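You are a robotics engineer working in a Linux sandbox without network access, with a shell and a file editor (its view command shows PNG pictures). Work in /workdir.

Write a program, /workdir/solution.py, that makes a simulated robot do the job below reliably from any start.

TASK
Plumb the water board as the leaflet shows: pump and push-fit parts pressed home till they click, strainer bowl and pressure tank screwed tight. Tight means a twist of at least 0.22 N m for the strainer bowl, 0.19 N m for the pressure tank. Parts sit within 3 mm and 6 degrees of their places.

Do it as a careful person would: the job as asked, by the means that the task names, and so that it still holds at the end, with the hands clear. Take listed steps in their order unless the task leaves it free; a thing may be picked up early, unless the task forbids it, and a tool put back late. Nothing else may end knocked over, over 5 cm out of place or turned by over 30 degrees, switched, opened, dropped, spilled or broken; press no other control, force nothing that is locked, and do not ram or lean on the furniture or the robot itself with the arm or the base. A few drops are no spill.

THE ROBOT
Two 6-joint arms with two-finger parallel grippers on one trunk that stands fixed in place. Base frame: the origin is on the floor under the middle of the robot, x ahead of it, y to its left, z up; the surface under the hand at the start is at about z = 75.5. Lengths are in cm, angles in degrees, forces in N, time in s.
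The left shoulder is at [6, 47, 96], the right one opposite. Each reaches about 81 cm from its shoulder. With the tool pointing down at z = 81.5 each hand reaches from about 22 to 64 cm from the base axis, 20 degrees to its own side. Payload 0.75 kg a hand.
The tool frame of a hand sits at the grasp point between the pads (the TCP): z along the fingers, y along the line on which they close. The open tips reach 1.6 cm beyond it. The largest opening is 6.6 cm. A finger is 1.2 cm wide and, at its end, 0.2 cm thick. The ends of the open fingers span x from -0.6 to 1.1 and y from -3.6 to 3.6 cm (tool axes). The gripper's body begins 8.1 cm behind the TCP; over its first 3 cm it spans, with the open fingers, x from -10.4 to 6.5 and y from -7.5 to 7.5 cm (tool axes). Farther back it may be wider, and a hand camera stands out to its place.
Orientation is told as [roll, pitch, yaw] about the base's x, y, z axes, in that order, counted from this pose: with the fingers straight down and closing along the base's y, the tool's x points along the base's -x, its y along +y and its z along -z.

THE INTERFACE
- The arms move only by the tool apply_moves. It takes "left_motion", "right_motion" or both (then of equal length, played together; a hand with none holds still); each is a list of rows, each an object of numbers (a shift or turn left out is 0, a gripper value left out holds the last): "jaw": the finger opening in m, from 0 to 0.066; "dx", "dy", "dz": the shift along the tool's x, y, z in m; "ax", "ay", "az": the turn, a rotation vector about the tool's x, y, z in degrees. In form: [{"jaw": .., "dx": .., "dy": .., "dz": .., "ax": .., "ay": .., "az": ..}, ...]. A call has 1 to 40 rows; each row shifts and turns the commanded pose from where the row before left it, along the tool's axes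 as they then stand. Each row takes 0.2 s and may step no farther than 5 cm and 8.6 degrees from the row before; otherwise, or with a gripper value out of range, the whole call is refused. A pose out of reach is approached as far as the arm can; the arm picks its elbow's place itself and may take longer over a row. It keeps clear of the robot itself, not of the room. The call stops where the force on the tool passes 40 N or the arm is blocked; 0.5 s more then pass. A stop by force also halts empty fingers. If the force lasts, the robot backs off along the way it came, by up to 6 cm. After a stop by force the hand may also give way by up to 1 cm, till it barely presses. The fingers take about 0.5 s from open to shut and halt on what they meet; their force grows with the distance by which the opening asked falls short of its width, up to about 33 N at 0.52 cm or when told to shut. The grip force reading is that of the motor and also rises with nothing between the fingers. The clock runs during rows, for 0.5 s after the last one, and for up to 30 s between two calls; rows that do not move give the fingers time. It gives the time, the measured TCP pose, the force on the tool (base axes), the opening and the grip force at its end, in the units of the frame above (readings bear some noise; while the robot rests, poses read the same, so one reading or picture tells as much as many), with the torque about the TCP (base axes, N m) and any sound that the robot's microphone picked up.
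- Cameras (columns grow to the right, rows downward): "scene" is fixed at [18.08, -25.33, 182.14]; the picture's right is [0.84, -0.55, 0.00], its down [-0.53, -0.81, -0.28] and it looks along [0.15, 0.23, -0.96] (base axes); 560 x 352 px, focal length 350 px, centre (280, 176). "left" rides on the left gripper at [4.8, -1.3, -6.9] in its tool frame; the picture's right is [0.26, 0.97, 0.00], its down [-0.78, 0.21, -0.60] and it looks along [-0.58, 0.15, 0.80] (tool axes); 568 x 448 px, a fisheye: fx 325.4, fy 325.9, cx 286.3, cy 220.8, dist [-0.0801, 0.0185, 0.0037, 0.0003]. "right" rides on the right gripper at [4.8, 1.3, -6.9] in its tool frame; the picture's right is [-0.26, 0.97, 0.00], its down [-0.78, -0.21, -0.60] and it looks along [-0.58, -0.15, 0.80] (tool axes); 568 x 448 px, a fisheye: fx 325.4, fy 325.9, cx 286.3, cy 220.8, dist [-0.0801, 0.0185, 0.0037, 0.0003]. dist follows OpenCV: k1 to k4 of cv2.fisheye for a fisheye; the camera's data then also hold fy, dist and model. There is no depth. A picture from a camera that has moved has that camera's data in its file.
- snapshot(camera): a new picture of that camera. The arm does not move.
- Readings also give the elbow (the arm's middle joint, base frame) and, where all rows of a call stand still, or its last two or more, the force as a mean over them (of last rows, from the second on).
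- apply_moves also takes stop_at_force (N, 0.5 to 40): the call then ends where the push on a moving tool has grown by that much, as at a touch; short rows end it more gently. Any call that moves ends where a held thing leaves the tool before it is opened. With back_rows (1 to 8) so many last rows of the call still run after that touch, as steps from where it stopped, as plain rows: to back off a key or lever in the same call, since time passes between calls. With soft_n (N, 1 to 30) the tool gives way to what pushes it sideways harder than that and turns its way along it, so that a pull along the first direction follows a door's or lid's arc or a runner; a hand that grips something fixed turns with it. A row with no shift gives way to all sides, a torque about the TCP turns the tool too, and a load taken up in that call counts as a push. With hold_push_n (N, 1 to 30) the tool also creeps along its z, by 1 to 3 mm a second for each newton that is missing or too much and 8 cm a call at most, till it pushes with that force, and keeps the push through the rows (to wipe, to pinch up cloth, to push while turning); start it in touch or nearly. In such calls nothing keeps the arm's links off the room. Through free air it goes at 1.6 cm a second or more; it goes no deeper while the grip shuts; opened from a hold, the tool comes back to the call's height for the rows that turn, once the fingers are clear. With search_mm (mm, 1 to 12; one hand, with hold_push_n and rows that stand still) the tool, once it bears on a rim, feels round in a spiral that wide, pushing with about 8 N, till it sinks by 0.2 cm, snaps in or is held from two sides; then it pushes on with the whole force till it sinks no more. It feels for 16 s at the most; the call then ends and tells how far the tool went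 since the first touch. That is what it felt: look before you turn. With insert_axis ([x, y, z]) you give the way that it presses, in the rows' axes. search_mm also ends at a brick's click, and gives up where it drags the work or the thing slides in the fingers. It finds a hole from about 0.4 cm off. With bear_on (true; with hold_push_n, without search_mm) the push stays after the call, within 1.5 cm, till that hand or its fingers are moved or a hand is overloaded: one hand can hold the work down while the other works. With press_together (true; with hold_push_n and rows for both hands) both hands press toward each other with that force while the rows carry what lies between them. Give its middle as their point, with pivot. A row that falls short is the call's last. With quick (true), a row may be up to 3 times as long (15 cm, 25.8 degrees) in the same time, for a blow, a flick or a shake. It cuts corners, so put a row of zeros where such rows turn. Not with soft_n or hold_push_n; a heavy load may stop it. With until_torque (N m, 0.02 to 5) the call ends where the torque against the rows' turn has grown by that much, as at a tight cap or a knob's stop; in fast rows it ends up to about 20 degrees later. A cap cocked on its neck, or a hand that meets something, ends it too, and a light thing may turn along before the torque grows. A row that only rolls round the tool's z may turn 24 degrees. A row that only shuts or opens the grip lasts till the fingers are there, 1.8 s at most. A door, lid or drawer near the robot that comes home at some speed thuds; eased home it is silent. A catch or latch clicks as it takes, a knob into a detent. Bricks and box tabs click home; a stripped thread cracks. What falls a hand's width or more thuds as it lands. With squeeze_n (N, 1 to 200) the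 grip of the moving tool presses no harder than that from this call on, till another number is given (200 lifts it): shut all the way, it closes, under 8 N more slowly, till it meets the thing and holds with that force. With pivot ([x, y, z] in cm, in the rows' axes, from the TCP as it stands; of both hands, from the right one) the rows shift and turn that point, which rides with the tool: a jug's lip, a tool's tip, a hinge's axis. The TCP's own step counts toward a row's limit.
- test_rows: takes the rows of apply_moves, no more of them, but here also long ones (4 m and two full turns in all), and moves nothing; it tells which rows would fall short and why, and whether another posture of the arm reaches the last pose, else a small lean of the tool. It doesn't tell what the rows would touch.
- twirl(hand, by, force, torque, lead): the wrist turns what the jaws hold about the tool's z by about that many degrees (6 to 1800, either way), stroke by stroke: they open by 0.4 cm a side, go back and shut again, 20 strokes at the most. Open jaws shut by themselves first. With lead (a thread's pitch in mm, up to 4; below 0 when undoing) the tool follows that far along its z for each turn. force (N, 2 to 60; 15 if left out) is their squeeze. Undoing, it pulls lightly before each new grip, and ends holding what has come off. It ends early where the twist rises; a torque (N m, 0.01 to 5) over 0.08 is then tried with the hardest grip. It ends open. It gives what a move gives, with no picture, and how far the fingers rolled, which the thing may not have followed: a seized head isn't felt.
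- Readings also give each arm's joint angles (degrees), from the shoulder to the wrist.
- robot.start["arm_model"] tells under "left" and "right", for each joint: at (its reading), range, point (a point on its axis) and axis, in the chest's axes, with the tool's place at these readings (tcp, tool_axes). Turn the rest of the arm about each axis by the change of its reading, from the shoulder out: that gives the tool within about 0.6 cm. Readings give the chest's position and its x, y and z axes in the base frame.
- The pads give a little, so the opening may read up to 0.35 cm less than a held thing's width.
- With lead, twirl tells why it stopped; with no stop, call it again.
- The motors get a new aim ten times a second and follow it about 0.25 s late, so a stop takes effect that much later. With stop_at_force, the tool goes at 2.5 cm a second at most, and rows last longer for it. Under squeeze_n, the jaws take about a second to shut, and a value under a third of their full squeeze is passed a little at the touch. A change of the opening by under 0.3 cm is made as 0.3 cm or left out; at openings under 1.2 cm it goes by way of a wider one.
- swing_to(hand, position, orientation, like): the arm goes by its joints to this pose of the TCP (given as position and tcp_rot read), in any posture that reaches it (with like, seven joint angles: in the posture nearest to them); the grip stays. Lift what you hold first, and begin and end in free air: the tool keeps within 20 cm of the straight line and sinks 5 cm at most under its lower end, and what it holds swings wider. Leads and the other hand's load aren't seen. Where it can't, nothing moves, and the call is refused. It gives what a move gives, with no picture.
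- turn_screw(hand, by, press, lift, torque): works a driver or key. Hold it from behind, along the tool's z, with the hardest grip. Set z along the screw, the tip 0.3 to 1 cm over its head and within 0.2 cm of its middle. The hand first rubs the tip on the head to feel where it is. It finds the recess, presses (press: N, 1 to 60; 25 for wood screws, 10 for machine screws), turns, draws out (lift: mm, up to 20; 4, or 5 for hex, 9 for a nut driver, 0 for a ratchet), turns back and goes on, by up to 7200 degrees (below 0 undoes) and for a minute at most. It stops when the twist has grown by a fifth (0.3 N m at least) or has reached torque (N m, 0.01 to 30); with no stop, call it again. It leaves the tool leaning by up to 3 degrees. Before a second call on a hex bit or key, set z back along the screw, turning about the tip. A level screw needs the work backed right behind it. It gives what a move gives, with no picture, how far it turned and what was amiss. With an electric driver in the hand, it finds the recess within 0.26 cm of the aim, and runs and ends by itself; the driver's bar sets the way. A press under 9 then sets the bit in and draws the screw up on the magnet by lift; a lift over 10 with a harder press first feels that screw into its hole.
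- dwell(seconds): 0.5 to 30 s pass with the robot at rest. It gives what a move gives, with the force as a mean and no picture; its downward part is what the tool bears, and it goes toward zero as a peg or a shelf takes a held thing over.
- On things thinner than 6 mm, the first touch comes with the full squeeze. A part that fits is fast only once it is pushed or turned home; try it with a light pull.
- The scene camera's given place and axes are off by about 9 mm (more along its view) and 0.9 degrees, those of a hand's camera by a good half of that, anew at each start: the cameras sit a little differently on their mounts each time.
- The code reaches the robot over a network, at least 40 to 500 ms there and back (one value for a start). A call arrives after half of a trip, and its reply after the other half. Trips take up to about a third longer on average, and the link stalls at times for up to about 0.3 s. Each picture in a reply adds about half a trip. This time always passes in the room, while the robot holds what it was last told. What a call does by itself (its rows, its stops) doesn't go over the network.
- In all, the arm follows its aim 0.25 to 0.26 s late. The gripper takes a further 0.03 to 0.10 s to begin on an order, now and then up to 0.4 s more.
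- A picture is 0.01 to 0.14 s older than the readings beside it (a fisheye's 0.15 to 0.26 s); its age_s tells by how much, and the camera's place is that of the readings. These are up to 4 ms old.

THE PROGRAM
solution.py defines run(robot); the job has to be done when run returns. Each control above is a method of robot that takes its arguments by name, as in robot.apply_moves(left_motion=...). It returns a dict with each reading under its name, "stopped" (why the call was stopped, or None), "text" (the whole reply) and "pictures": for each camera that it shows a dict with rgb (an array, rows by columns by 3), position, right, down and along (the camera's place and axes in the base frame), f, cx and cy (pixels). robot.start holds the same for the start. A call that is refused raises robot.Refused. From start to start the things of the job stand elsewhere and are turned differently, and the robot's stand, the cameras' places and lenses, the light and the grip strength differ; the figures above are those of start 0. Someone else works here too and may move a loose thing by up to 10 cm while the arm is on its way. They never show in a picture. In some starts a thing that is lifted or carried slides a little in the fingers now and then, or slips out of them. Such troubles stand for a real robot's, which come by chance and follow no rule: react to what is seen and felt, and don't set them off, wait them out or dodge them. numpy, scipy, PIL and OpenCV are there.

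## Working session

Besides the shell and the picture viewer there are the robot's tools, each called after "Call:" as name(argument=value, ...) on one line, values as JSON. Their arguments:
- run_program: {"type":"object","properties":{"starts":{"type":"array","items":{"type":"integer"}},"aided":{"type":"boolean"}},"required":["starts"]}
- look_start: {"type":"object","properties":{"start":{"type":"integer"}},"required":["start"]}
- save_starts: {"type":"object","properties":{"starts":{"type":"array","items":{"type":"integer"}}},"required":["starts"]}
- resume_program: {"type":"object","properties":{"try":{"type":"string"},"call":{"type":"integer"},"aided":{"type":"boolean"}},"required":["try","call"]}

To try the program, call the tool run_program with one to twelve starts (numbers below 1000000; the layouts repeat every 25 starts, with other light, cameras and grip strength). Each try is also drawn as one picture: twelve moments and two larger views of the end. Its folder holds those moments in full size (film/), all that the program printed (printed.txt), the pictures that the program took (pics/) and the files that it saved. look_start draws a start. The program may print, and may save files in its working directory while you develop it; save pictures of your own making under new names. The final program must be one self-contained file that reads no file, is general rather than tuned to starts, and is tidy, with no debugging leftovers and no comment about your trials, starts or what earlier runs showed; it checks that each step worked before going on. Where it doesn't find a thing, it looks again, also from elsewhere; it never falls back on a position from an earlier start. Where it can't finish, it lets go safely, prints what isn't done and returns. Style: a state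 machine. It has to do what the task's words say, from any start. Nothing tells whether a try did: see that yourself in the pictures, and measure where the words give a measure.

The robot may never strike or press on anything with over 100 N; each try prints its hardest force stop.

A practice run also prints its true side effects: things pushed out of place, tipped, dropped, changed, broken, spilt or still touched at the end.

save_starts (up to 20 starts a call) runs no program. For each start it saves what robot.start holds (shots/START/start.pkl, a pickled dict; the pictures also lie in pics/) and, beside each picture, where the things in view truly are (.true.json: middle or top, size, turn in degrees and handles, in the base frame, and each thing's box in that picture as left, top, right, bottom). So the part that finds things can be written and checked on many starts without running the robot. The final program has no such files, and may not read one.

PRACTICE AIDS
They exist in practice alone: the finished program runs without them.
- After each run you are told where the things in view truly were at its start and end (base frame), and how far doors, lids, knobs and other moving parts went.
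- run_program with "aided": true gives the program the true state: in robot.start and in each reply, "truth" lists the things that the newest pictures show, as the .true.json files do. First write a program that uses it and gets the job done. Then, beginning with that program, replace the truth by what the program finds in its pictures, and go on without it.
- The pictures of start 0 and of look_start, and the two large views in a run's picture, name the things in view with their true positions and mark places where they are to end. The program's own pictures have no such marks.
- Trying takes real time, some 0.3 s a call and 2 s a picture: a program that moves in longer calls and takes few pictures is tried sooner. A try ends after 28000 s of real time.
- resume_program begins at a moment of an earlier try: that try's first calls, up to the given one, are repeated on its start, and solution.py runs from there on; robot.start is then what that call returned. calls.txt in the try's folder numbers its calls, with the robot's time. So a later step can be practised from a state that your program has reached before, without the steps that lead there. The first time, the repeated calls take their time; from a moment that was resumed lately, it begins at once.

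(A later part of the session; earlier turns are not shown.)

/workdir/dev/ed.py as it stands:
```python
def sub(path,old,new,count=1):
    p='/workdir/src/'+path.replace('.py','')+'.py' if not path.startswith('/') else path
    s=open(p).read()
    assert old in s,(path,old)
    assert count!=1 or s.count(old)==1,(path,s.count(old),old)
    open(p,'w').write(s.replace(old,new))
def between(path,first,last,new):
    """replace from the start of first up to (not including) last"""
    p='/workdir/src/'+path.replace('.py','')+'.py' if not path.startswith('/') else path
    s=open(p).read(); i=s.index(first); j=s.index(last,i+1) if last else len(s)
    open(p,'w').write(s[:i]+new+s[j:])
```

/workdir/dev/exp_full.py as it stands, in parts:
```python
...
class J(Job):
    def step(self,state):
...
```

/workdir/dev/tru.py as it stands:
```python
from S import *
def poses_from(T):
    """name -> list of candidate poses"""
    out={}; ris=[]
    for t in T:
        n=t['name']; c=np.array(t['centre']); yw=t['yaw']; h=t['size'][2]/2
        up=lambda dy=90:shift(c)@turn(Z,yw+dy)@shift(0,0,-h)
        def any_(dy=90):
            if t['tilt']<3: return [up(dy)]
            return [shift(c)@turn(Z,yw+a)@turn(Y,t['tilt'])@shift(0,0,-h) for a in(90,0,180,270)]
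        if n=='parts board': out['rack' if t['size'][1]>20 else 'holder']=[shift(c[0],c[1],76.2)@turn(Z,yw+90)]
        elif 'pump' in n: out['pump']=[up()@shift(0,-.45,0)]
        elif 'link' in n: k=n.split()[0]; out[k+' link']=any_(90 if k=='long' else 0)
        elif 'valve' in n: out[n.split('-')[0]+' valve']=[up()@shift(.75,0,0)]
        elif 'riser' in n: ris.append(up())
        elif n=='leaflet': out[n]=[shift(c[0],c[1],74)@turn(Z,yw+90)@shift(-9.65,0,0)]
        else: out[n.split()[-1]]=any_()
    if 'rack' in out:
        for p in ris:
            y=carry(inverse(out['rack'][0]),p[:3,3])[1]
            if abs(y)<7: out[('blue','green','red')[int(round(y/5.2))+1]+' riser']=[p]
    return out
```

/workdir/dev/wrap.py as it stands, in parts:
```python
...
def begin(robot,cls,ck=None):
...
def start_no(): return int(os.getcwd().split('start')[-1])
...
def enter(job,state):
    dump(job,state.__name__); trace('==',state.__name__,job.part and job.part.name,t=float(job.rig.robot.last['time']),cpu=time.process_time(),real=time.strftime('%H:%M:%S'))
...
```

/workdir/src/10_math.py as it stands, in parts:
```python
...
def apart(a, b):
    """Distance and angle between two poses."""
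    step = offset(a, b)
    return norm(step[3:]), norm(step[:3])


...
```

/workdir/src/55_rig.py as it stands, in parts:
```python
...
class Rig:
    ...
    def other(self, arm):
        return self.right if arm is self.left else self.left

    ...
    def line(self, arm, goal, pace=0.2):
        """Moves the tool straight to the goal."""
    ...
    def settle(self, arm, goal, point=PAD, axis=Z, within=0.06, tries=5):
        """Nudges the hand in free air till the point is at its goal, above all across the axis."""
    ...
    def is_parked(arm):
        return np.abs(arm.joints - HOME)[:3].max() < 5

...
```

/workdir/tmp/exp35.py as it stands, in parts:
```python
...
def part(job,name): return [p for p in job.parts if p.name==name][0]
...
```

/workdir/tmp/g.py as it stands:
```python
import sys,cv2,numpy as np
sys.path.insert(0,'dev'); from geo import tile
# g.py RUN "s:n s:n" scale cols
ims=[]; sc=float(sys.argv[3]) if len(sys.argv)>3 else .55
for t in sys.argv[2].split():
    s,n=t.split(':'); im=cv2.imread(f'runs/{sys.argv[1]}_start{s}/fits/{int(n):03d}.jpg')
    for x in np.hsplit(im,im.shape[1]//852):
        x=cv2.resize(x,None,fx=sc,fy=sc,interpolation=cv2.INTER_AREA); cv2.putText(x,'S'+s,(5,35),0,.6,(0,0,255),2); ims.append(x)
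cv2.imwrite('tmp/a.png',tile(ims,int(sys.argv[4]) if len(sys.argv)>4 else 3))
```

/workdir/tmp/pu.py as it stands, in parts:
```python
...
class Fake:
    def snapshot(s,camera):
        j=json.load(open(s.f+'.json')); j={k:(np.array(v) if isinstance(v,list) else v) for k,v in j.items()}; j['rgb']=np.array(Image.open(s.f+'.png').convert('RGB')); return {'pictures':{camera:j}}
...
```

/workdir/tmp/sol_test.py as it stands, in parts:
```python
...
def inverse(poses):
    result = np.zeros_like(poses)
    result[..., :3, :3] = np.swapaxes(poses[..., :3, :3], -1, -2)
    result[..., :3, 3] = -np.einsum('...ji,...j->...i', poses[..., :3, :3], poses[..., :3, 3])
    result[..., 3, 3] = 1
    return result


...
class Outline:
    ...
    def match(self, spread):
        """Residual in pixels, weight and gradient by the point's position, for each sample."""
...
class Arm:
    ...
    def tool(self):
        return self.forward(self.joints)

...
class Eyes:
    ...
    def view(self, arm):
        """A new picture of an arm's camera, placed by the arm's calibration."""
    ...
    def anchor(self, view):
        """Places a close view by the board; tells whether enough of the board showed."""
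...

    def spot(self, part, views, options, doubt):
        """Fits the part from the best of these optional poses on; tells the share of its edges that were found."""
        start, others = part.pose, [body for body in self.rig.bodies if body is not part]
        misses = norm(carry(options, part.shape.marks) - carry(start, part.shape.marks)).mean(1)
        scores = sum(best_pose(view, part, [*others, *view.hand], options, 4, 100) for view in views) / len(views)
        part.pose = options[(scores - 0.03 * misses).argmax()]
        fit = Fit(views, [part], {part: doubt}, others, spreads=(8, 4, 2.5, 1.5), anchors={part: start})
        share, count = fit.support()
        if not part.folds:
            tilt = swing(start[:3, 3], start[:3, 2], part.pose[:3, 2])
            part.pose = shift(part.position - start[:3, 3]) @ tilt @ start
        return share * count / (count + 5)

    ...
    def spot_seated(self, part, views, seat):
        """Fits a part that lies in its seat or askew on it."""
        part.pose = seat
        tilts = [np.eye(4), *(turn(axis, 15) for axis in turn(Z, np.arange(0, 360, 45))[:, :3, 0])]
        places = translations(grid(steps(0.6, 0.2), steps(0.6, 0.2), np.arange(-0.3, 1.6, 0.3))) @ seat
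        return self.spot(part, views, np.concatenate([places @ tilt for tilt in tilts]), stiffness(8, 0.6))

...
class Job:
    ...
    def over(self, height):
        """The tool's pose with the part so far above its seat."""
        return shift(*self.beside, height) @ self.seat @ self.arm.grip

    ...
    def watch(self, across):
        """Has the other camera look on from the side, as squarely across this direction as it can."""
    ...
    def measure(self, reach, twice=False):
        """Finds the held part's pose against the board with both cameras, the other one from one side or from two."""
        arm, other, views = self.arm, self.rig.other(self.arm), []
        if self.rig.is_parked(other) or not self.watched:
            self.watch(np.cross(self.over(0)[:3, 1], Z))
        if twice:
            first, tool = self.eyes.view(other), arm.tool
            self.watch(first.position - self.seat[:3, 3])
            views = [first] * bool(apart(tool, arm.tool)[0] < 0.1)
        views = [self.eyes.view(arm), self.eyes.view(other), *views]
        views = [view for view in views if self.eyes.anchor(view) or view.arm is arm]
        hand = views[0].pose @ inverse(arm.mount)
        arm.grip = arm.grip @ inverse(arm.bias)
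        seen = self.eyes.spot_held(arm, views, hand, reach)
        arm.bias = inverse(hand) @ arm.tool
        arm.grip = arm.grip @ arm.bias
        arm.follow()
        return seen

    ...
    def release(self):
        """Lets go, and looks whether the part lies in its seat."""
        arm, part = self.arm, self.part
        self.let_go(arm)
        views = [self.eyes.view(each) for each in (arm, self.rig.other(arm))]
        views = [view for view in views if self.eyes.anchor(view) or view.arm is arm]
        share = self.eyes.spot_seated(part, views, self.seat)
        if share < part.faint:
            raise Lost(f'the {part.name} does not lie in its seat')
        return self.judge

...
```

```bash
cd /workdir && sed -n 60,100p dev/wrap.py; python3 tmp/g.py 047 "212:83 212:89" .62 3; grep -E "^ *[0-9]+ spot" runs/047_start212/log.txt | awk '$1>240 && $1<290' | sed -E 's/step=.*pic/pic/' | cut -c1-90
```

```text
    JOB[0]=job
    return job,state
def snap(job):
    for p in job.parts:
        if p.pose is None or p.leans: continue
        low=carry(p.pose,p.shape.edges(p.shape.middle+1000*Y)[0])[:,2].min()
        levels=np.array([74,76.2,77.0,74.5,74.4,75.2] if abs(p.pose[2,2])>.9 and ('link' in p.name or 'riser' in p.name or p.name in('ring','tank')) else [74,76.2])
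        if p.name=='ring': levels=np.array([77.0])
        p.pose=shift(0,0,levels[np.abs(levels-low).argmin()]-low)@p.pose
def start_no(): return int(os.getcwd().split('start')[-1])
def quick(robot,cls):
    """skips the survey if an earlier run of this start has one"""
    import glob
    for f in sorted(glob.glob(f'/workdir/runs/*_start{start_no()}/ck/42.pkl'))[::-1]:
        run=f.split('/')[3]
        if int(run[:3])<33 or not os.path.exists(f) or os.path.samefile(f'/workdir/runs/{run}','.'): continue
        job,state=begin(robot,cls,(run,42)); job.rig.robot.n=0
        for arm in job.rig.arms:
            arm.read(robot.start); arm.aim,arm.aim_known=arm.joints+arm.lag(arm.joints),False
        job.rig.robot.n=1000; snap(job); job.rig.bodies[1].shape=wall_shape()
        return job,'choose'
    return begin(robot,cls)
def enter(job,state):
    dump(job,state.__name__); trace('==',state.__name__,job.part and job.part.name,t=float(job.rig.robot.last['time']),cpu=time.process_time(),real=time.strftime('%H:%M:%S'))
def truth_of(job,name):
    return [(t['centre'],t['tilt'],t['yaw']) for t in job.rig.robot.truth or [] if name in t['name']]
def versus(job,part):
    out=[]
    for t in job.rig.robot.truth or []:
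        if part.name.split()[-1] in t['name']:
            c=carry(part.pose,{'pump':(0,.45,0)}.get(part.name,(-.75*('valve' in part.name),0,0))+t['size'][2]/2*Z)
            out.append((norm(c-t['centre']),fmt(c-t['centre'])+f" tilt {angle(part.pose[:3,2],Z):.1f}/{t['tilt']}"))
    return min(out)[1] if out else '-'
 243 spot share=0.79 n=58 pic=65 err=[0.09 0.24 0.08] tilt 48.4/48
 248 spot share=0.65 n=111 pic=68 err=[-0.03 0.22 0.06] tilt 0.6/1
 253 spot share=0.80 n=109 pic=71 err=[-0.05 0.23 0.13] tilt 0.6/0
 265 spot share=0.80 n=91 pic=74 err=[0.00 0.25 0.03] tilt 0.9/1
 273 spot share=0.93 n=96 pic=75 err=[-0.06 0.27 0.13] tilt 0.2/0
 275 spot share=0.93 n=106 pic=76 err=[-0.10 0.23 0.07] tilt 0.4/0
 283 spot share=0.76 n=71 pic=77 err=[-0.06 0.23 0.03] tilt 1.4/1
 288 spot share=0.69 n=130 pic=80 err=[0.04 0.17 0.03] tilt 0.6/1
```

View /workdir/tmp/a.png

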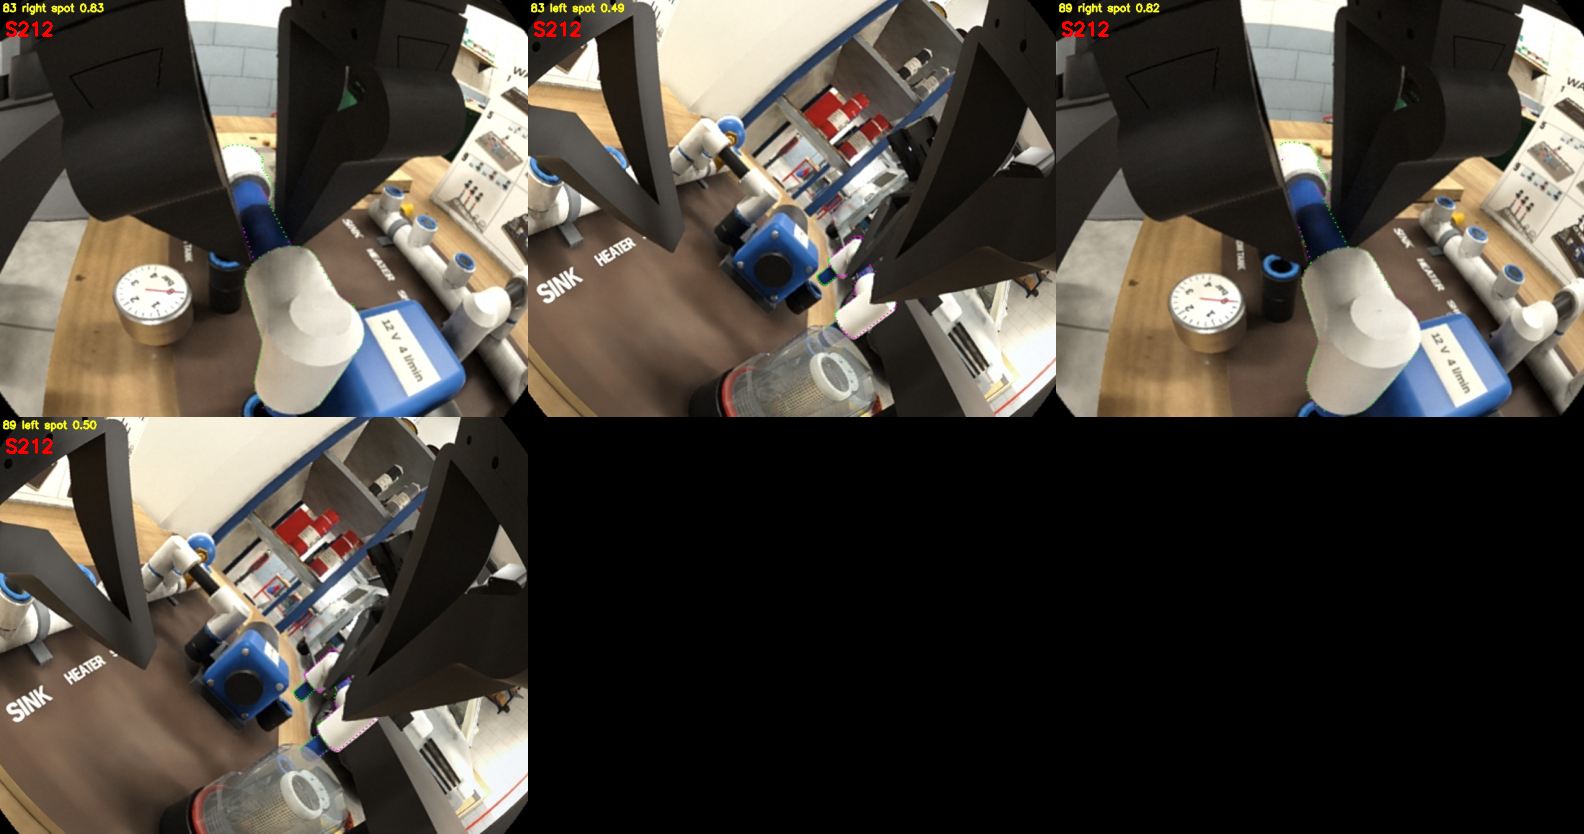

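```bash
cd /workdir && cat > tmp/an.py <<'E'
import sys,re,glob,collections
for run in sys.argv[1:]:
  for d in sorted(glob.glob(f'runs/{run}_start*')):
    out=[]; st=part=None; A=[]
    for l in open(d+'/log.txt'):
        m=re.match(r' *\d+ == (\w+) (.*) t=',l)
        if m: st,part=m[1],m[2]; A=[]; continue
        m=re.match(r' *\d+ anchor share=(\S+) n=(\d+)',l)
        if m: A.append('+' if float(m[1])>=.35 and float(m[1])*int(m[2])>=14 else '-')
        if re.match(r' *\d+ over ',l) and st=='dip' and ('link' in part or part=='pump'): out.append(part[0]+''.join(A))
    print(d[5:],' '.join(out))
E
python3 tmp/an.py 047; sed -n 289,293p runs/047_start212/calls.txt; grep -E "^(289|29[0-4]) " runs/047_start212/moves.txt | cut -c1-150
```

```text
047_start210 p+++ s+++ l++
047_start212 p++ s++ l++ l++ l++ l++ l++ l++ l++ l++ l++ l++ l++ l++ l++ l++ l++ l++ l++ l++
047_start213 p++ s++ s+++ l++
047_start214 p++ s++ l++ l++
047_start215 p++ s++ l++
047_start216 p++ s++ l++
047_start217 p-+ s++ l++
047_start218 p++ s++ l++
047_start219 p++ s++ l++ l++
047_start220 p+++ s++ l++ l++ l++ l++ l++ l++ l++ l++ l++ l++ l++ l++
047_start222 p++ s+++ l++
047_start224 p++ s++ l++
289 609.0 s apply_moves
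290 609.4 s snapshot
291 618.7 s apply_moves
292 619.1 s snapshot
293 619.7 s snapshot
289 right 6 t609.0 [34.01, 5.91, 85.18] F[2.3, 2.9, 4.3] T[-0.28, 0.18, -0.01] w1.02 g33.5 None {"right joints allow a turn about the tool's z of": [2
291 left 26 t618.7 [42.29, 17.54, 84.82] F[-14.7, 4.9, 3.5] T[0.16, -0.27, 0.21] w6.59 g0.1 None {"left joints allow a turn about the tool's z of": [9
294 right 2 t621.7 [33.96, 6.12, 84.84] F[2.7, 3.6, 3.2] T[-0.29, 0.2, -0.01] w1.02 g33.1 None {"right joints allow a turn about the tool's z of": [20
```

```bash
cd /workdir && cp dev/exp.py dev/exp_full.py && cat > dev/exp.py <<'E'
from wrap import *
import wrap as W
class J(Job): pass
def run(robot):
    job,state=begin(robot,J,('047_start212',288)); rig=job.rig; arm=job.arm; other=rig.other(arm); part=job.part
    def pos(r): return (r.get('right_position'),r.get('time'))
    for k in range(2):
        rig.line(arm,job.over(part.depth+1.1),0.1); rig.settle(arm,job.over(part.depth+1.1),job.foot,within=0.2,tries=2)
        print('after',pos(rig.robot.last)); t=arm.tool
        for _ in range(3): print(' snap',pos(rig.robot.snapshot(camera='left')))
        job.watch(other.tool[:3,3]-job.seat[:3,3]); print(' watched',pos(rig.robot.last),apart(t,arm.tool))
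        print(' snap',pos(rig.robot.snapshot(camera='left')))
        rig.line(arm,job.over(part.depth+(0.3 if k==0 else 3)),0.1)
E
grep -n "def apart" -A4 src/10_math.py
```

```text
94:def apart(a, b):
95-    """Distance and angle between two poses."""
96-    step = offset(a, b)
97-    return norm(step[3:]), norm(step[:3])
98-
```

Call:
resume_program(try="047_start212", call=288, aided=true)

```text
start 212: the program ran to its end; ended at 641 s after 15 calls; force stops 0; side effects: water inlet is still touched; picture: runs/048_start212/film.png
truly, at the start (base frame, cm): sealing ring middle [42.8, 34.2, 77.2], turned -86.0 degrees; strainer screen middle [54.2, 50.9, 76.0], turned -127.0 degrees; water pump middle [31.1, -33.1, 77.2], turned -88.0 degrees; strainer bowl middle [35.5, 37.2, 78.6], turned -86.0 degrees; long link pipe middle [43.5, -32.5, 77.0], turned -90.0 degrees; short link pipe middle [60.0, -12.1, 75.0], turned 167.0 degrees; pressure tank middle [56.0, -27.7, 79.0], turned -153.0 degrees; pressure gauge middle [29.8, 8.4, 76.4], turned 127.0 degrees; blanking stop middle [56.9, 20.6, 74.9], turned 111.0 degrees; riser pipe middle [51.1, 29.1, 77.5], turned -86.0 degrees; riser pipe middle [50.4, 39.4, 77.5], turned -86.0 degrees; riser pipe middle [50.8, 34.3, 77.5], turned -86.0 degrees; blue-handled stop valve middle [58.1, 34.8, 79.0], turned -86.0 degrees; red-handled stop valve middle [58.5, 29.6, 79.0], turned -86.0 degrees; green-handled stop valve middle [57.8, 39.9, 79.0], turned -86.0 degrees; parts board middle [47.3, 34.0, 75.9], turned -86.0 degrees
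truly, at the end (base frame, cm): sealing ring middle [36.0, 15.9, 78.0], turned -139.0 degrees; strainer screen middle [36.0, 16.1, 80.2], turned -179.0 degrees; water pump middle [38.5, -3.3, 78.7], turned -90.0 degrees; strainer bowl middle [36.0, 16.0, 80.6], turned -166.0 degrees; long link pipe middle [34.1, 5.6, 85.0], turned 90.0 degrees; short link pipe middle [46.7, 1.0, 80.5], turned 90.0 degrees; pressure tank middle [55.7, -27.9, 79.0], turned -156.0 degrees; pressure gauge middle [29.8, 8.4, 76.4], turned 127.0 degrees; blanking stop middle [56.9, 20.6, 74.9], turned 111.0 degrees; riser pipe middle [51.1, 29.1, 77.5], turned -86.0 degrees; riser pipe middle [50.4, 39.4, 77.5], turned -86.0 degrees; riser pipe middle [50.8, 34.3, 77.5], turned -86.0 degrees; blue-handled stop valve middle [58.1, 34.8, 79.0], turned -86.0 degrees; red-handled stop valve middle [58.5, 29.6, 79.0], turned -86.0 degrees; green-handled stop valve middle [57.8, 39.9, 79.0], turned -86.0 degrees; parts board middle [47.3, 34.0, 75.9], turned -86.0 degrees
after ([34.01, 5.93, 85.24], 608.6)
 snap (None, None)
 snap (None, None)
 snap (None, None)
 watched ([33.87, 5.87, 84.87], 620.2) (np.float64(0.3981300381125425), np.float64(0.5772506127076076))
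 snap (None, None)
after ([33.94, 5.92, 85.19], 626.3)
 snap (None, None)
 snap (None, None)
 snap (None, None)
 watched ([33.88, 6.02, 85.5], 638.1) (np.float64(0.33264667438913414), np.float64(0.4271757136291622))
 snap (None, None)
```

```bash
cd /workdir && python3 - <<'E'
import sys; sys.path.insert(0,'dev')
from ed import *
sub('70_job','''        arm, other, views = self.arm, self.rig.other(self.arm), []
        if self.rig.is_parked(other) or not self.watched:
            self.watch(np.cross(self.over(0)[:3, 1], Z))
        if twice:
            first, tool = self.eyes.view(other), arm.tool
            self.watch(first.position - self.seat[:3, 3])
            views = [first] * bool(apart(tool, arm.tool)[0] < 0.1)
        views = [self.eyes.view(arm), self.eyes.view(other), *views]
        views = [view for view in views if self.eyes.anchor(view) or view.arm is arm]
''','''        arm, other, earlier = self.arm, self.rig.other(self.arm), []
        if self.rig.is_parked(other) or not self.watched:
            self.watch(np.cross(self.over(0)[:3, 1], Z))
        if twice:
            first, tool = self.eyes.view(other), arm.tool
            earlier = [first] * self.eyes.anchor(first)
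            self.watch(first.position - self.seat[:3, 3])
            drift = arm.tool @ inverse(tool)
            for thing in (first, *first.hand):
                thing.pose = drift @ thing.pose
        views = self.eyes.both_views(arm) + earlier
''')
sub('70_job','''        """Finds the held part's pose against the board with both cameras, the other one from one side or from two."""
''','''        """Finds the held part's pose against the board with both cameras, the other one from one side or from two.

        The holding hand drifts while the other changes sides, so the first side's view is carried along with it.
        """
''')
sub('70_job','''        views = [self.eyes.view(each) for each in (arm, self.rig.other(arm))]
        views = [view for view in views if self.eyes.anchor(view) or view.arm is arm]
        share = self.eyes.spot_seated(part, views, self.seat)
''','''        share = self.eyes.spot_seated(part, self.eyes.both_views(arm), self.seat)
''')
sub('60_eyes','''    def spot(self, part, views, options, doubt):''','''    def both_views(self, arm):
        """This arm's view and, if it shows enough of the board to be placed by it, the other's."""
        views = [self.view(each) for each in (arm, self.rig.other(arm))]
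        return [view for view in views if self.anchor(view) or view.arm is arm]

    def spot(self, part, views, options, doubt):''')
E
grep -n "class Body" -A28 src/20_solids.py
cat > dev/exp.py <<'E'
from wrap import *
import wrap as W
class J(Job): pass
S.print=lambda *a:None
def run(robot):
    s=start_no(); job,state=begin(robot,J,(f'047_start{s}',{212:288,220:296}[s])); state=getattr(job,state)
    while state and not job.part.fitted:
        W.enter(job,state); state=job.step(state)
E
```

```text
171:class Body:
172-    """A shape at a pose."""
173-
174-    def __init__(self, name, shape, at=None):
175-        self.name, self.shape, self.pose = name, shape, at
176-
177-    @property
178-    def position(self):
179-        return self.pose[:3, 3]
180-
181-    @property
182-    def middle(self):
183-        return carry(self.pose, self.shape.middle)
184-
185-    def distance(self, points, within):
186-        return self.shape.distance(carry(inverse(self.pose), points), within)
187-
188-
189-def cast(bodies, eye, rays):
190-    """Depth, colour, trust and index of the body that each ray meets first."""
191-    depth, colour = np.full(len(rays), np.inf), np.tile(np.array(WOOD, float), (len(rays), 1))
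192-    trust, index = np.ones(len(rays)), np.full(len(rays), -1)
193-    for i, body in enumerate(bodies):
194-        towards = body.middle - eye
195-        near = np.flatnonzero(towards @ towards - (rays @ towards) ** 2 < body.shape.reach ** 2)
196-        if len(near):
197-            d, c, t = body.shape.cast(carry(inverse(body.pose), eye), rays[near] @ body.pose[:3, :3])
198-            nearer = d < depth[near]
199-            hit = near[nearer]
```

Call:
resume_program(try="047_start212", call=288, aided=true)

```text
start 212: the program ran to its end; ended at 835 s after 110 calls; force stops 0; side effects: none; picture: runs/049_start212/film.png
truly, at the start (base frame, cm): sealing ring middle [42.8, 34.2, 77.2], turned -86.0 degrees; strainer screen middle [54.2, 50.9, 76.0], turned -127.0 degrees; water pump middle [31.1, -33.1, 77.2], turned -88.0 degrees; strainer bowl middle [35.5, 37.2, 78.6], turned -86.0 degrees; long link pipe middle [43.5, -32.5, 77.0], turned -90.0 degrees; short link pipe middle [60.0, -12.1, 75.0], turned 167.0 degrees; pressure tank middle [56.0, -27.7, 79.0], turned -153.0 degrees; pressure gauge middle [29.8, 8.4, 76.4], turned 127.0 degrees; blanking stop middle [56.9, 20.6, 74.9], turned 111.0 degrees; riser pipe middle [51.1, 29.1, 77.5], turned -86.0 degrees; riser pipe middle [50.4, 39.4, 77.5], turned -86.0 degrees; riser pipe middle [50.8, 34.3, 77.5], turned -86.0 degrees; blue-handled stop valve middle [58.1, 34.8, 79.0], turned -86.0 degrees; red-handled stop valve middle [58.5, 29.6, 79.0], turned -86.0 degrees; green-handled stop valve middle [57.8, 39.9, 79.0], turned -86.0 degrees; parts board middle [47.3, 34.0, 75.9], turned -86.0 degrees
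truly, at the end (base frame, cm): sealing ring middle [36.0, 15.9, 78.0], turned -139.0 degrees; strainer screen middle [36.0, 16.1, 80.2], turned -179.0 degrees; water pump middle [38.5, -3.3, 78.7], turned -90.0 degrees; strainer bowl middle [36.0, 16.0, 80.6], turned -166.0 degrees; long link pipe middle [34.0, 5.5, 80.5], turned 90.0 degrees; short link pipe middle [46.7, 1.0, 80.5], turned 90.0 degrees; pressure tank middle [55.7, -27.9, 79.0], turned -156.0 degrees; pressure gauge middle [29.8, 8.4, 76.4], turned 127.0 degrees; blanking stop middle [56.9, 20.6, 74.9], turned 111.0 degrees; riser pipe middle [51.1, 29.1, 77.5], turned -86.0 degrees; riser pipe middle [50.4, 39.4, 77.5], turned -86.0 degrees; riser pipe middle [50.8, 34.3, 77.5], turned -86.0 degrees; blue-handled stop valve middle [58.1, 34.8, 79.0], turned -86.0 degrees; red-handled stop valve middle [58.5, 29.6, 79.0], turned -86.0 degrees; green-handled stop valve middle [57.8, 39.9, 79.0], turned -86.0 degrees; parts board middle [47.3, 34.0, 75.9], turned -86.0 degrees
```

Call:
resume_program(try="047_start220", call=296, aided=true)

```text
start 220: the program ran to its end; ended at 648 s after 91 calls; force stops 0; side effects: none; picture: runs/050_start220/film.png
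truly, at the start (base frame, cm): sealing ring middle [43.0, 38.0, 77.2], turned -90.0 degrees; strainer screen middle [40.8, 53.7, 76.0], turned -140.0 degrees; water pump middle [37.0, -27.9, 77.2], turned -68.0 degrees; strainer bowl middle [36.0, 41.5, 78.6], turned -90.0 degrees; long link pipe middle [51.9, -32.8, 77.0], turned -78.0 degrees; short link pipe middle [66.1, -11.4, 75.0], turned 152.0 degrees; pressure tank middle [72.0, -35.2, 76.8], turned 1.0 degrees; pressure gauge middle [60.6, 50.4, 76.4], turned 171.0 degrees; blanking stop middle [31.4, 15.5, 74.9], turned -16.0 degrees; riser pipe middle [51.0, 32.3, 77.5], turned -90.0 degrees; riser pipe middle [51.0, 42.7, 77.5], turned -90.0 degrees; riser pipe middle [51.0, 37.5, 77.5], turned -90.0 degrees; blue-handled stop valve middle [58.3, 37.5, 79.0], turned -90.0 degrees; red-handled stop valve middle [58.3, 32.3, 79.0], turned -90.0 degrees; green-handled stop valve middle [58.3, 42.7, 79.0], turned -90.0 degrees; parts board middle [47.5, 37.5, 75.9], turned -90.0 degrees
truly, at the end (base frame, cm): sealing ring middle [41.0, 20.9, 78.0], turned -116.0 degrees; strainer screen middle [41.0, 21.0, 80.2], turned 178.0 degrees; water pump middle [43.5, 1.7, 78.7], turned -90.0 degrees; strainer bowl middle [41.0, 21.0, 80.6], turned -166.0 degrees; long link pipe middle [39.0, 10.5, 80.5], turned -90.0 degrees; short link pipe middle [51.7, 6.0, 80.5], turned -90.0 degrees; pressure tank middle [72.0, -35.2, 76.8], turned 1.0 degrees; pressure gauge middle [60.6, 50.4, 76.4], turned 171.0 degrees; blanking stop middle [31.4, 15.5, 74.9], turned -16.0 degrees; riser pipe middle [51.0, 32.3, 77.5], turned -90.0 degrees; riser pipe middle [51.0, 37.5, 77.5], turned -90.0 degrees; blue-handled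 stop valve middle [58.3, 37.5, 79.0], turned -90.0 degrees; red-handled stop valve middle [58.3, 32.3, 79.0], turned -90.0 degrees; green-handled stop valve middle [58.3, 42.7, 79.0], turned -90.0 degrees; parts board middle [47.5, 37.5, 75.9], turned -90.0 degrees; leaflet middle [83.3, 7.6, 87.3], turned -87.0 degrees
```

```bash
cd /workdir && for r in 049_start212 050_start220; do grep -E "^ *[0-9]+ (spot|over |touch|dipped|seen|F[0-9])" runs/$r/log.txt | sed -E 's/ T=.*//; s/step=\[[^]]*\]//; s/share=//; s/pic=[0-9]+//; s/(\[|=| |-)0\./\1./g; s/\.([0-9])0\b/.\1/g' | cut -c1-100 | head -44; echo; done
```

```text
 293 spot .67 n=162   err=[.05 .11 .05] tilt .9/1
 296 over 1 h=2.05 xy=[.07 .04] tilt=[-.23 -.16 .04] F=[-2.4 -5.1 4.0]
 299 touch h=1.82 xy=[.06 -.07] tilt=[-.69 -.15 .14] F=[-3.3 -5.4 7.8]
 300 dipped h=1.81 xy=[.18 .02] tilt=[-.03 -.15 .02] F=[4.2 8.1 13.1]
 301 dipped h=1.82 xy=[.17 .02] tilt=[.15 -.06 -.02] F=[6.2 10.8 13.4]
 302 dipped h=1.82 xy=[.17 .02] tilt=[.2 -.09 -.02] F=[6.1 11.0 14.3]
 308 spot .66 n=163   err=[.02 .13 .05] tilt 1.0/1
 312 over 2 h=2.04 xy=[.02 .04] tilt=[-.18 .11 -.1] F=[-5.7 -10.5 2.3]
 315 touch h=1.86 xy=[.1 .07] tilt=[-.18 -.1 -.12] F=[-1.1 -.9 8.9]
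 316 dipped h=1.84 xy=[.16 .11] tilt=[.03 -.35 -.09] F=[4.8 8.4 12.2]
 317 dipped h=1.84 xy=[.15 .13] tilt=[.35 -.34 -.09] F=[6.7 16.0 14.2]
 318 dipped h=1.84 xy=[.15 .12] tilt=[.33 -.33 -.09] F=[1.8 1.7 11.6]
 323 spot .67 n=163   err=[-.03 .14 -.03] tilt .8/1
 324 over 3 h=2.29 xy=[.08 .11] tilt=[.27 -.35 -.03] F=[1.6 2.9 4.6]
 328 touch h=1.83 xy=[.11 .01] tilt=[-.18 -.39 .01] F=[-3.3 -5.2 8.9]
 329 dipped h=1.83 xy=[.2 .09] tilt=[.17 -.48 .02] F=[-1.2 -1.8 10.3]
 330 dipped h=1.84 xy=[.19 .07] tilt=[.24 -.33 .1] F=[4.2 6.8 13.5]
 331 dipped h=1.84 xy=[.19 .08] tilt=[.28 -.37 .12] F=[6.9 13.4 14.3]
 336 spot .7 n=176   err=[.03 .18 -.04] tilt .3/1
 338 over 4 h=2.11 xy=[-.04 .17] tilt=[.1 -.09 .23] F=[-.1 .5 2.4]
 341 touch h=1.86 xy=[.01 .15] tilt=[-.03 -.22 .33] F=[.3 .5 8.7]
 342 dipped h=1.86 xy=[.01 .17] tilt=[.07 -.26 .35] F=[6.5 13.8 11.5]
 343 dipped h=1.86 xy=[.01 .18] tilt=[.3 -.32 .29] F=[5.0 12.9 13.9]
 344 dipped h=1.87 xy=[.0 .17] tilt=[.29 -.31 .28] F=[6.0 12.1 13.2]
 349 spot .66 n=162   err=[.0 .14 -.02] tilt .8/1
 350 over 5 h=2.21 xy=[.09 -.06] tilt=[.02 .02 -.23] F=[1.4 .9 4.0]
 353 touch h=1.86 xy=[.1 -.17] tilt=[-.29 -.1 -.14] F=[-2.3 -4.5 7.4]
 354 dipped h=1.85 xy=[.15 -.06] tilt=[.1 -.36 -.01] F=[3.1 6.6 12.2]
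 355 dipped h=1.85 xy=[.15 -.06] tilt=[.21 -.24 -.06] F=[4.8 12.0 13.9]
 356 dipped h=1.85 xy=[.14 -.07] tilt=[.3 -.31 .06] F=[6.5 15.0 14.2]
 362 spot .64 n=154   err=[-.05 .14 .02] tilt .8/2
 368 over 6 h=2.02 xy=[.1 .16] tilt=[-.1 .11 -.02] F=[-.8 .0 4.0]
 371 touch h=1.87 xy=[.15 .19] tilt=[-.11 .11 -.03] F=[-1.4 -2.7 9.1]
 372 dipped h=1.87 xy=[.2 .26] tilt=[.1 -.04 -.05] F=[4.0 6.0 11.6]
 373 dipped h=1.86 xy=[.23 .29] tilt=[.41 -.17 -.01] F=[3.8 5.7 11.6]
 374 dipped h=1.85 xy=[.22 .28] tilt=[.39 -.16 -.01] F=[3.9 5.8 12.1]
 379 spot .67 n=166   err=[-.03 .12 -.02] tilt .9/1
 385 over 7 h=2.02 xy=[-.18 .02] tilt=[-.31 .13 .04] F=[-6.7 -13.9 .8]
 388 touch h=1.74 xy=[-.15 -.02] tilt=[-.41 .08 .09] F=[-5.7 -9.9 8.2]
 389 dipped h=1.23 xy=[-.06 -.39] tilt=[-.44 .42 -.41] F=[2.0 1.5 8.1]
 390 dipped h=.3 xy=[-.22 -.29] tilt=[-.44 .28 .0] F=[2.8 3.6 6.1]
 392 spot .68 n=95   err=[.02 .06 .19] tilt 2.7/1
 392 seen h=.46 xy=[-.06 -.08] tilt=[1.28 2.37 -.04] F=[2.8 3.6 6.1]
 394 F9 h=.32 xy=[-.15 -.18] tilt=[-.16 .39 -.44] F=[-6.5 -15.9 15.4]

 301 spot .58 n=166   err=[-.16 -.26 .04] tilt .6/1
 301 spot .58 n=166   err=[-.16 -.26 .04] tilt .6/1
 301 spot .58 n=166   err=[-.16 -.26 .04] tilt .6/1
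 303 over 1 h=2.18 xy=[.04 .05] tilt=[.15 .06 -.08] F=[-4.6 -8.0 1.8]
 307 touch h=1.74 xy=[.03 -.02] tilt=[-.16 .32 -.2] F=[-7.5 -11.9 6.5]
 308 dipped h=1.72 xy=[.05 -.03] tilt=[-.21 .24 -.15] F=[-1.8 -2.1 11.4]
 309 dipped h=1.69 xy=[.18 -.02] tilt=[.07 -.01 -.04] F=[-4.7 -8.3 13.3]
 310 dipped h=1.69 xy=[.17 -.03] tilt=[.02 -.05 .04] F=[1.0 -.2 14.3]
 316 spot .57 n=167   err=[-.07 -.26 -.02] tilt 1.4/1
 316 spot .57 n=167   err=[-.07 -.26 -.02] tilt 1.4/1
 316 spot .57 n=167   err=[-.07 -.26 -.02] tilt 1.4/1
 318 over 2 h=2.01 xy=[.06 .04] tilt=[-.06 .29 .09] F=[-8.9 -16.2 2.7]
 322 touch h=1.74 xy=[.03 -.0] tilt=[-.3 .43 .08] F=[-3.9 -5.6 9.6]
 323 dipped h=1.67 xy=[.24 .0] tilt=[.11 .17 -.08] F=[7.0 7.1 13.5]
 324 dipped h=1.66 xy=[.24 -.02] tilt=[.12 .17 -.08] F=[5.9 9.1 12.5]
 325 dipped h=1.63 xy=[.23 -.04] tilt=[.09 .19 -.09] F=[2.8 1.4 13.0]
 332 spot .57 n=166   err=[-.08 -.32 .05] tilt 1.9/2
 332 spot .56 n=164   err=[-.08 -.32 .05] tilt 1.9/2
 332 spot .57 n=165   err=[-.08 -.32 .05] tilt 1.9/2
 338 over 3 h=2.17 xy=[.23 .1] tilt=[-.17 -.03 -.26] F=[2.0 3.1 2.7]
 342 touch h=1.81 xy=[.2 .03] tilt=[-.51 .15 -.29] F=[-4.2 -9.8 9.9]
 343 dipped h=1.81 xy=[.26 .18] tilt=[.1 -.27 -.01] F=[9.8 15.0 9.5]
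 344 dipped h=1.8 xy=[.23 .2] tilt=[.39 -.24 .05] F=[6.3 11.0 12.0]
 345 dipped h=1.79 xy=[.08 .19] tilt=[.24 -.06 -.06] F=[-.3 -.4 11.8]
 351 spot .61 n=173   err=[-.1 -.27 -.01] tilt 3.9/4
 351 spot .61 n=172   err=[-.1 -.27 -.01] tilt 3.9/4
 351 spot .61 n=172   err=[-.1 -.27 -.01] tilt 3.9/4
 355 over 4 h=2.03 xy=[-.05 .13] tilt=[-.24 .13 .09] F=[-9.3 -16.7 .7]
 359 touch h=1.8 xy=[-.05 .2] tilt=[-.18 .14 .14] F=[-8.9 -14.3 8.5]
 360 dipped h=1.79 xy=[.0 .28] tilt=[.06 -.0 .14] F=[3.8 7.4 10.3]
 361 dipped h=1.76 xy=[.07 .36] tilt=[.48 -.21 .14] F=[1.9 5.7 13.6]
 362 dipped h=1.77 xy=[.07 .35] tilt=[.51 -.17 .06] F=[2.1 4.7 12.5]
 370 spot .62 n=196   err=[-.15 -.25 .05] tilt .6/1
 375 over 5 h=2.07 xy=[.04 -.01] tilt=[-.1 .31 .16] F=[4.6 5.7 2.5]
 377 touch h=1.39 xy=[.01 -.17] tilt=[-.56 .57 .11] F=[-2.7 -3.0 3.9]
 378 dipped h=.57 xy=[.01 -.25] tilt=[-.55 .24 .13] F=[3.6 6.4 5.2]
 380 spot .68 n=121   err=[-.12 -.34 .06] tilt .4/0
 380 seen h=.63 xy=[-.04 -.06] tilt=[-.01 .43 .27] F=[3.6 6.4 5.2]
 382 F9 h=.25 xy=[-.02 -.26] tilt=[-.13 .22 -.2] F=[-1.6 -3.5 14.8]
 383 F16 h=.24 xy=[.0 -.25] tilt=[-.16 .06 -.21] F=[-4.6 -8.3 22.1]
 384 F22 h=.13 xy=[.05 -.23] tilt=[-.08 -.01 .13] F=[2.0 5.8 29.5]
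```

```bash
cd /workdir && cp dev/exp_full.py dev/exp.py && python3 dev/build.py tmp/solution_051.py && awk 'length>120' tmp/solution_051.py | wc -l && cat solution.py
```

```text
unused edges {'eye'}
never used: []
2760 lines; longest 120
0
import sys; sys.path.insert(0,'/workdir/dev')
from exp import run
```

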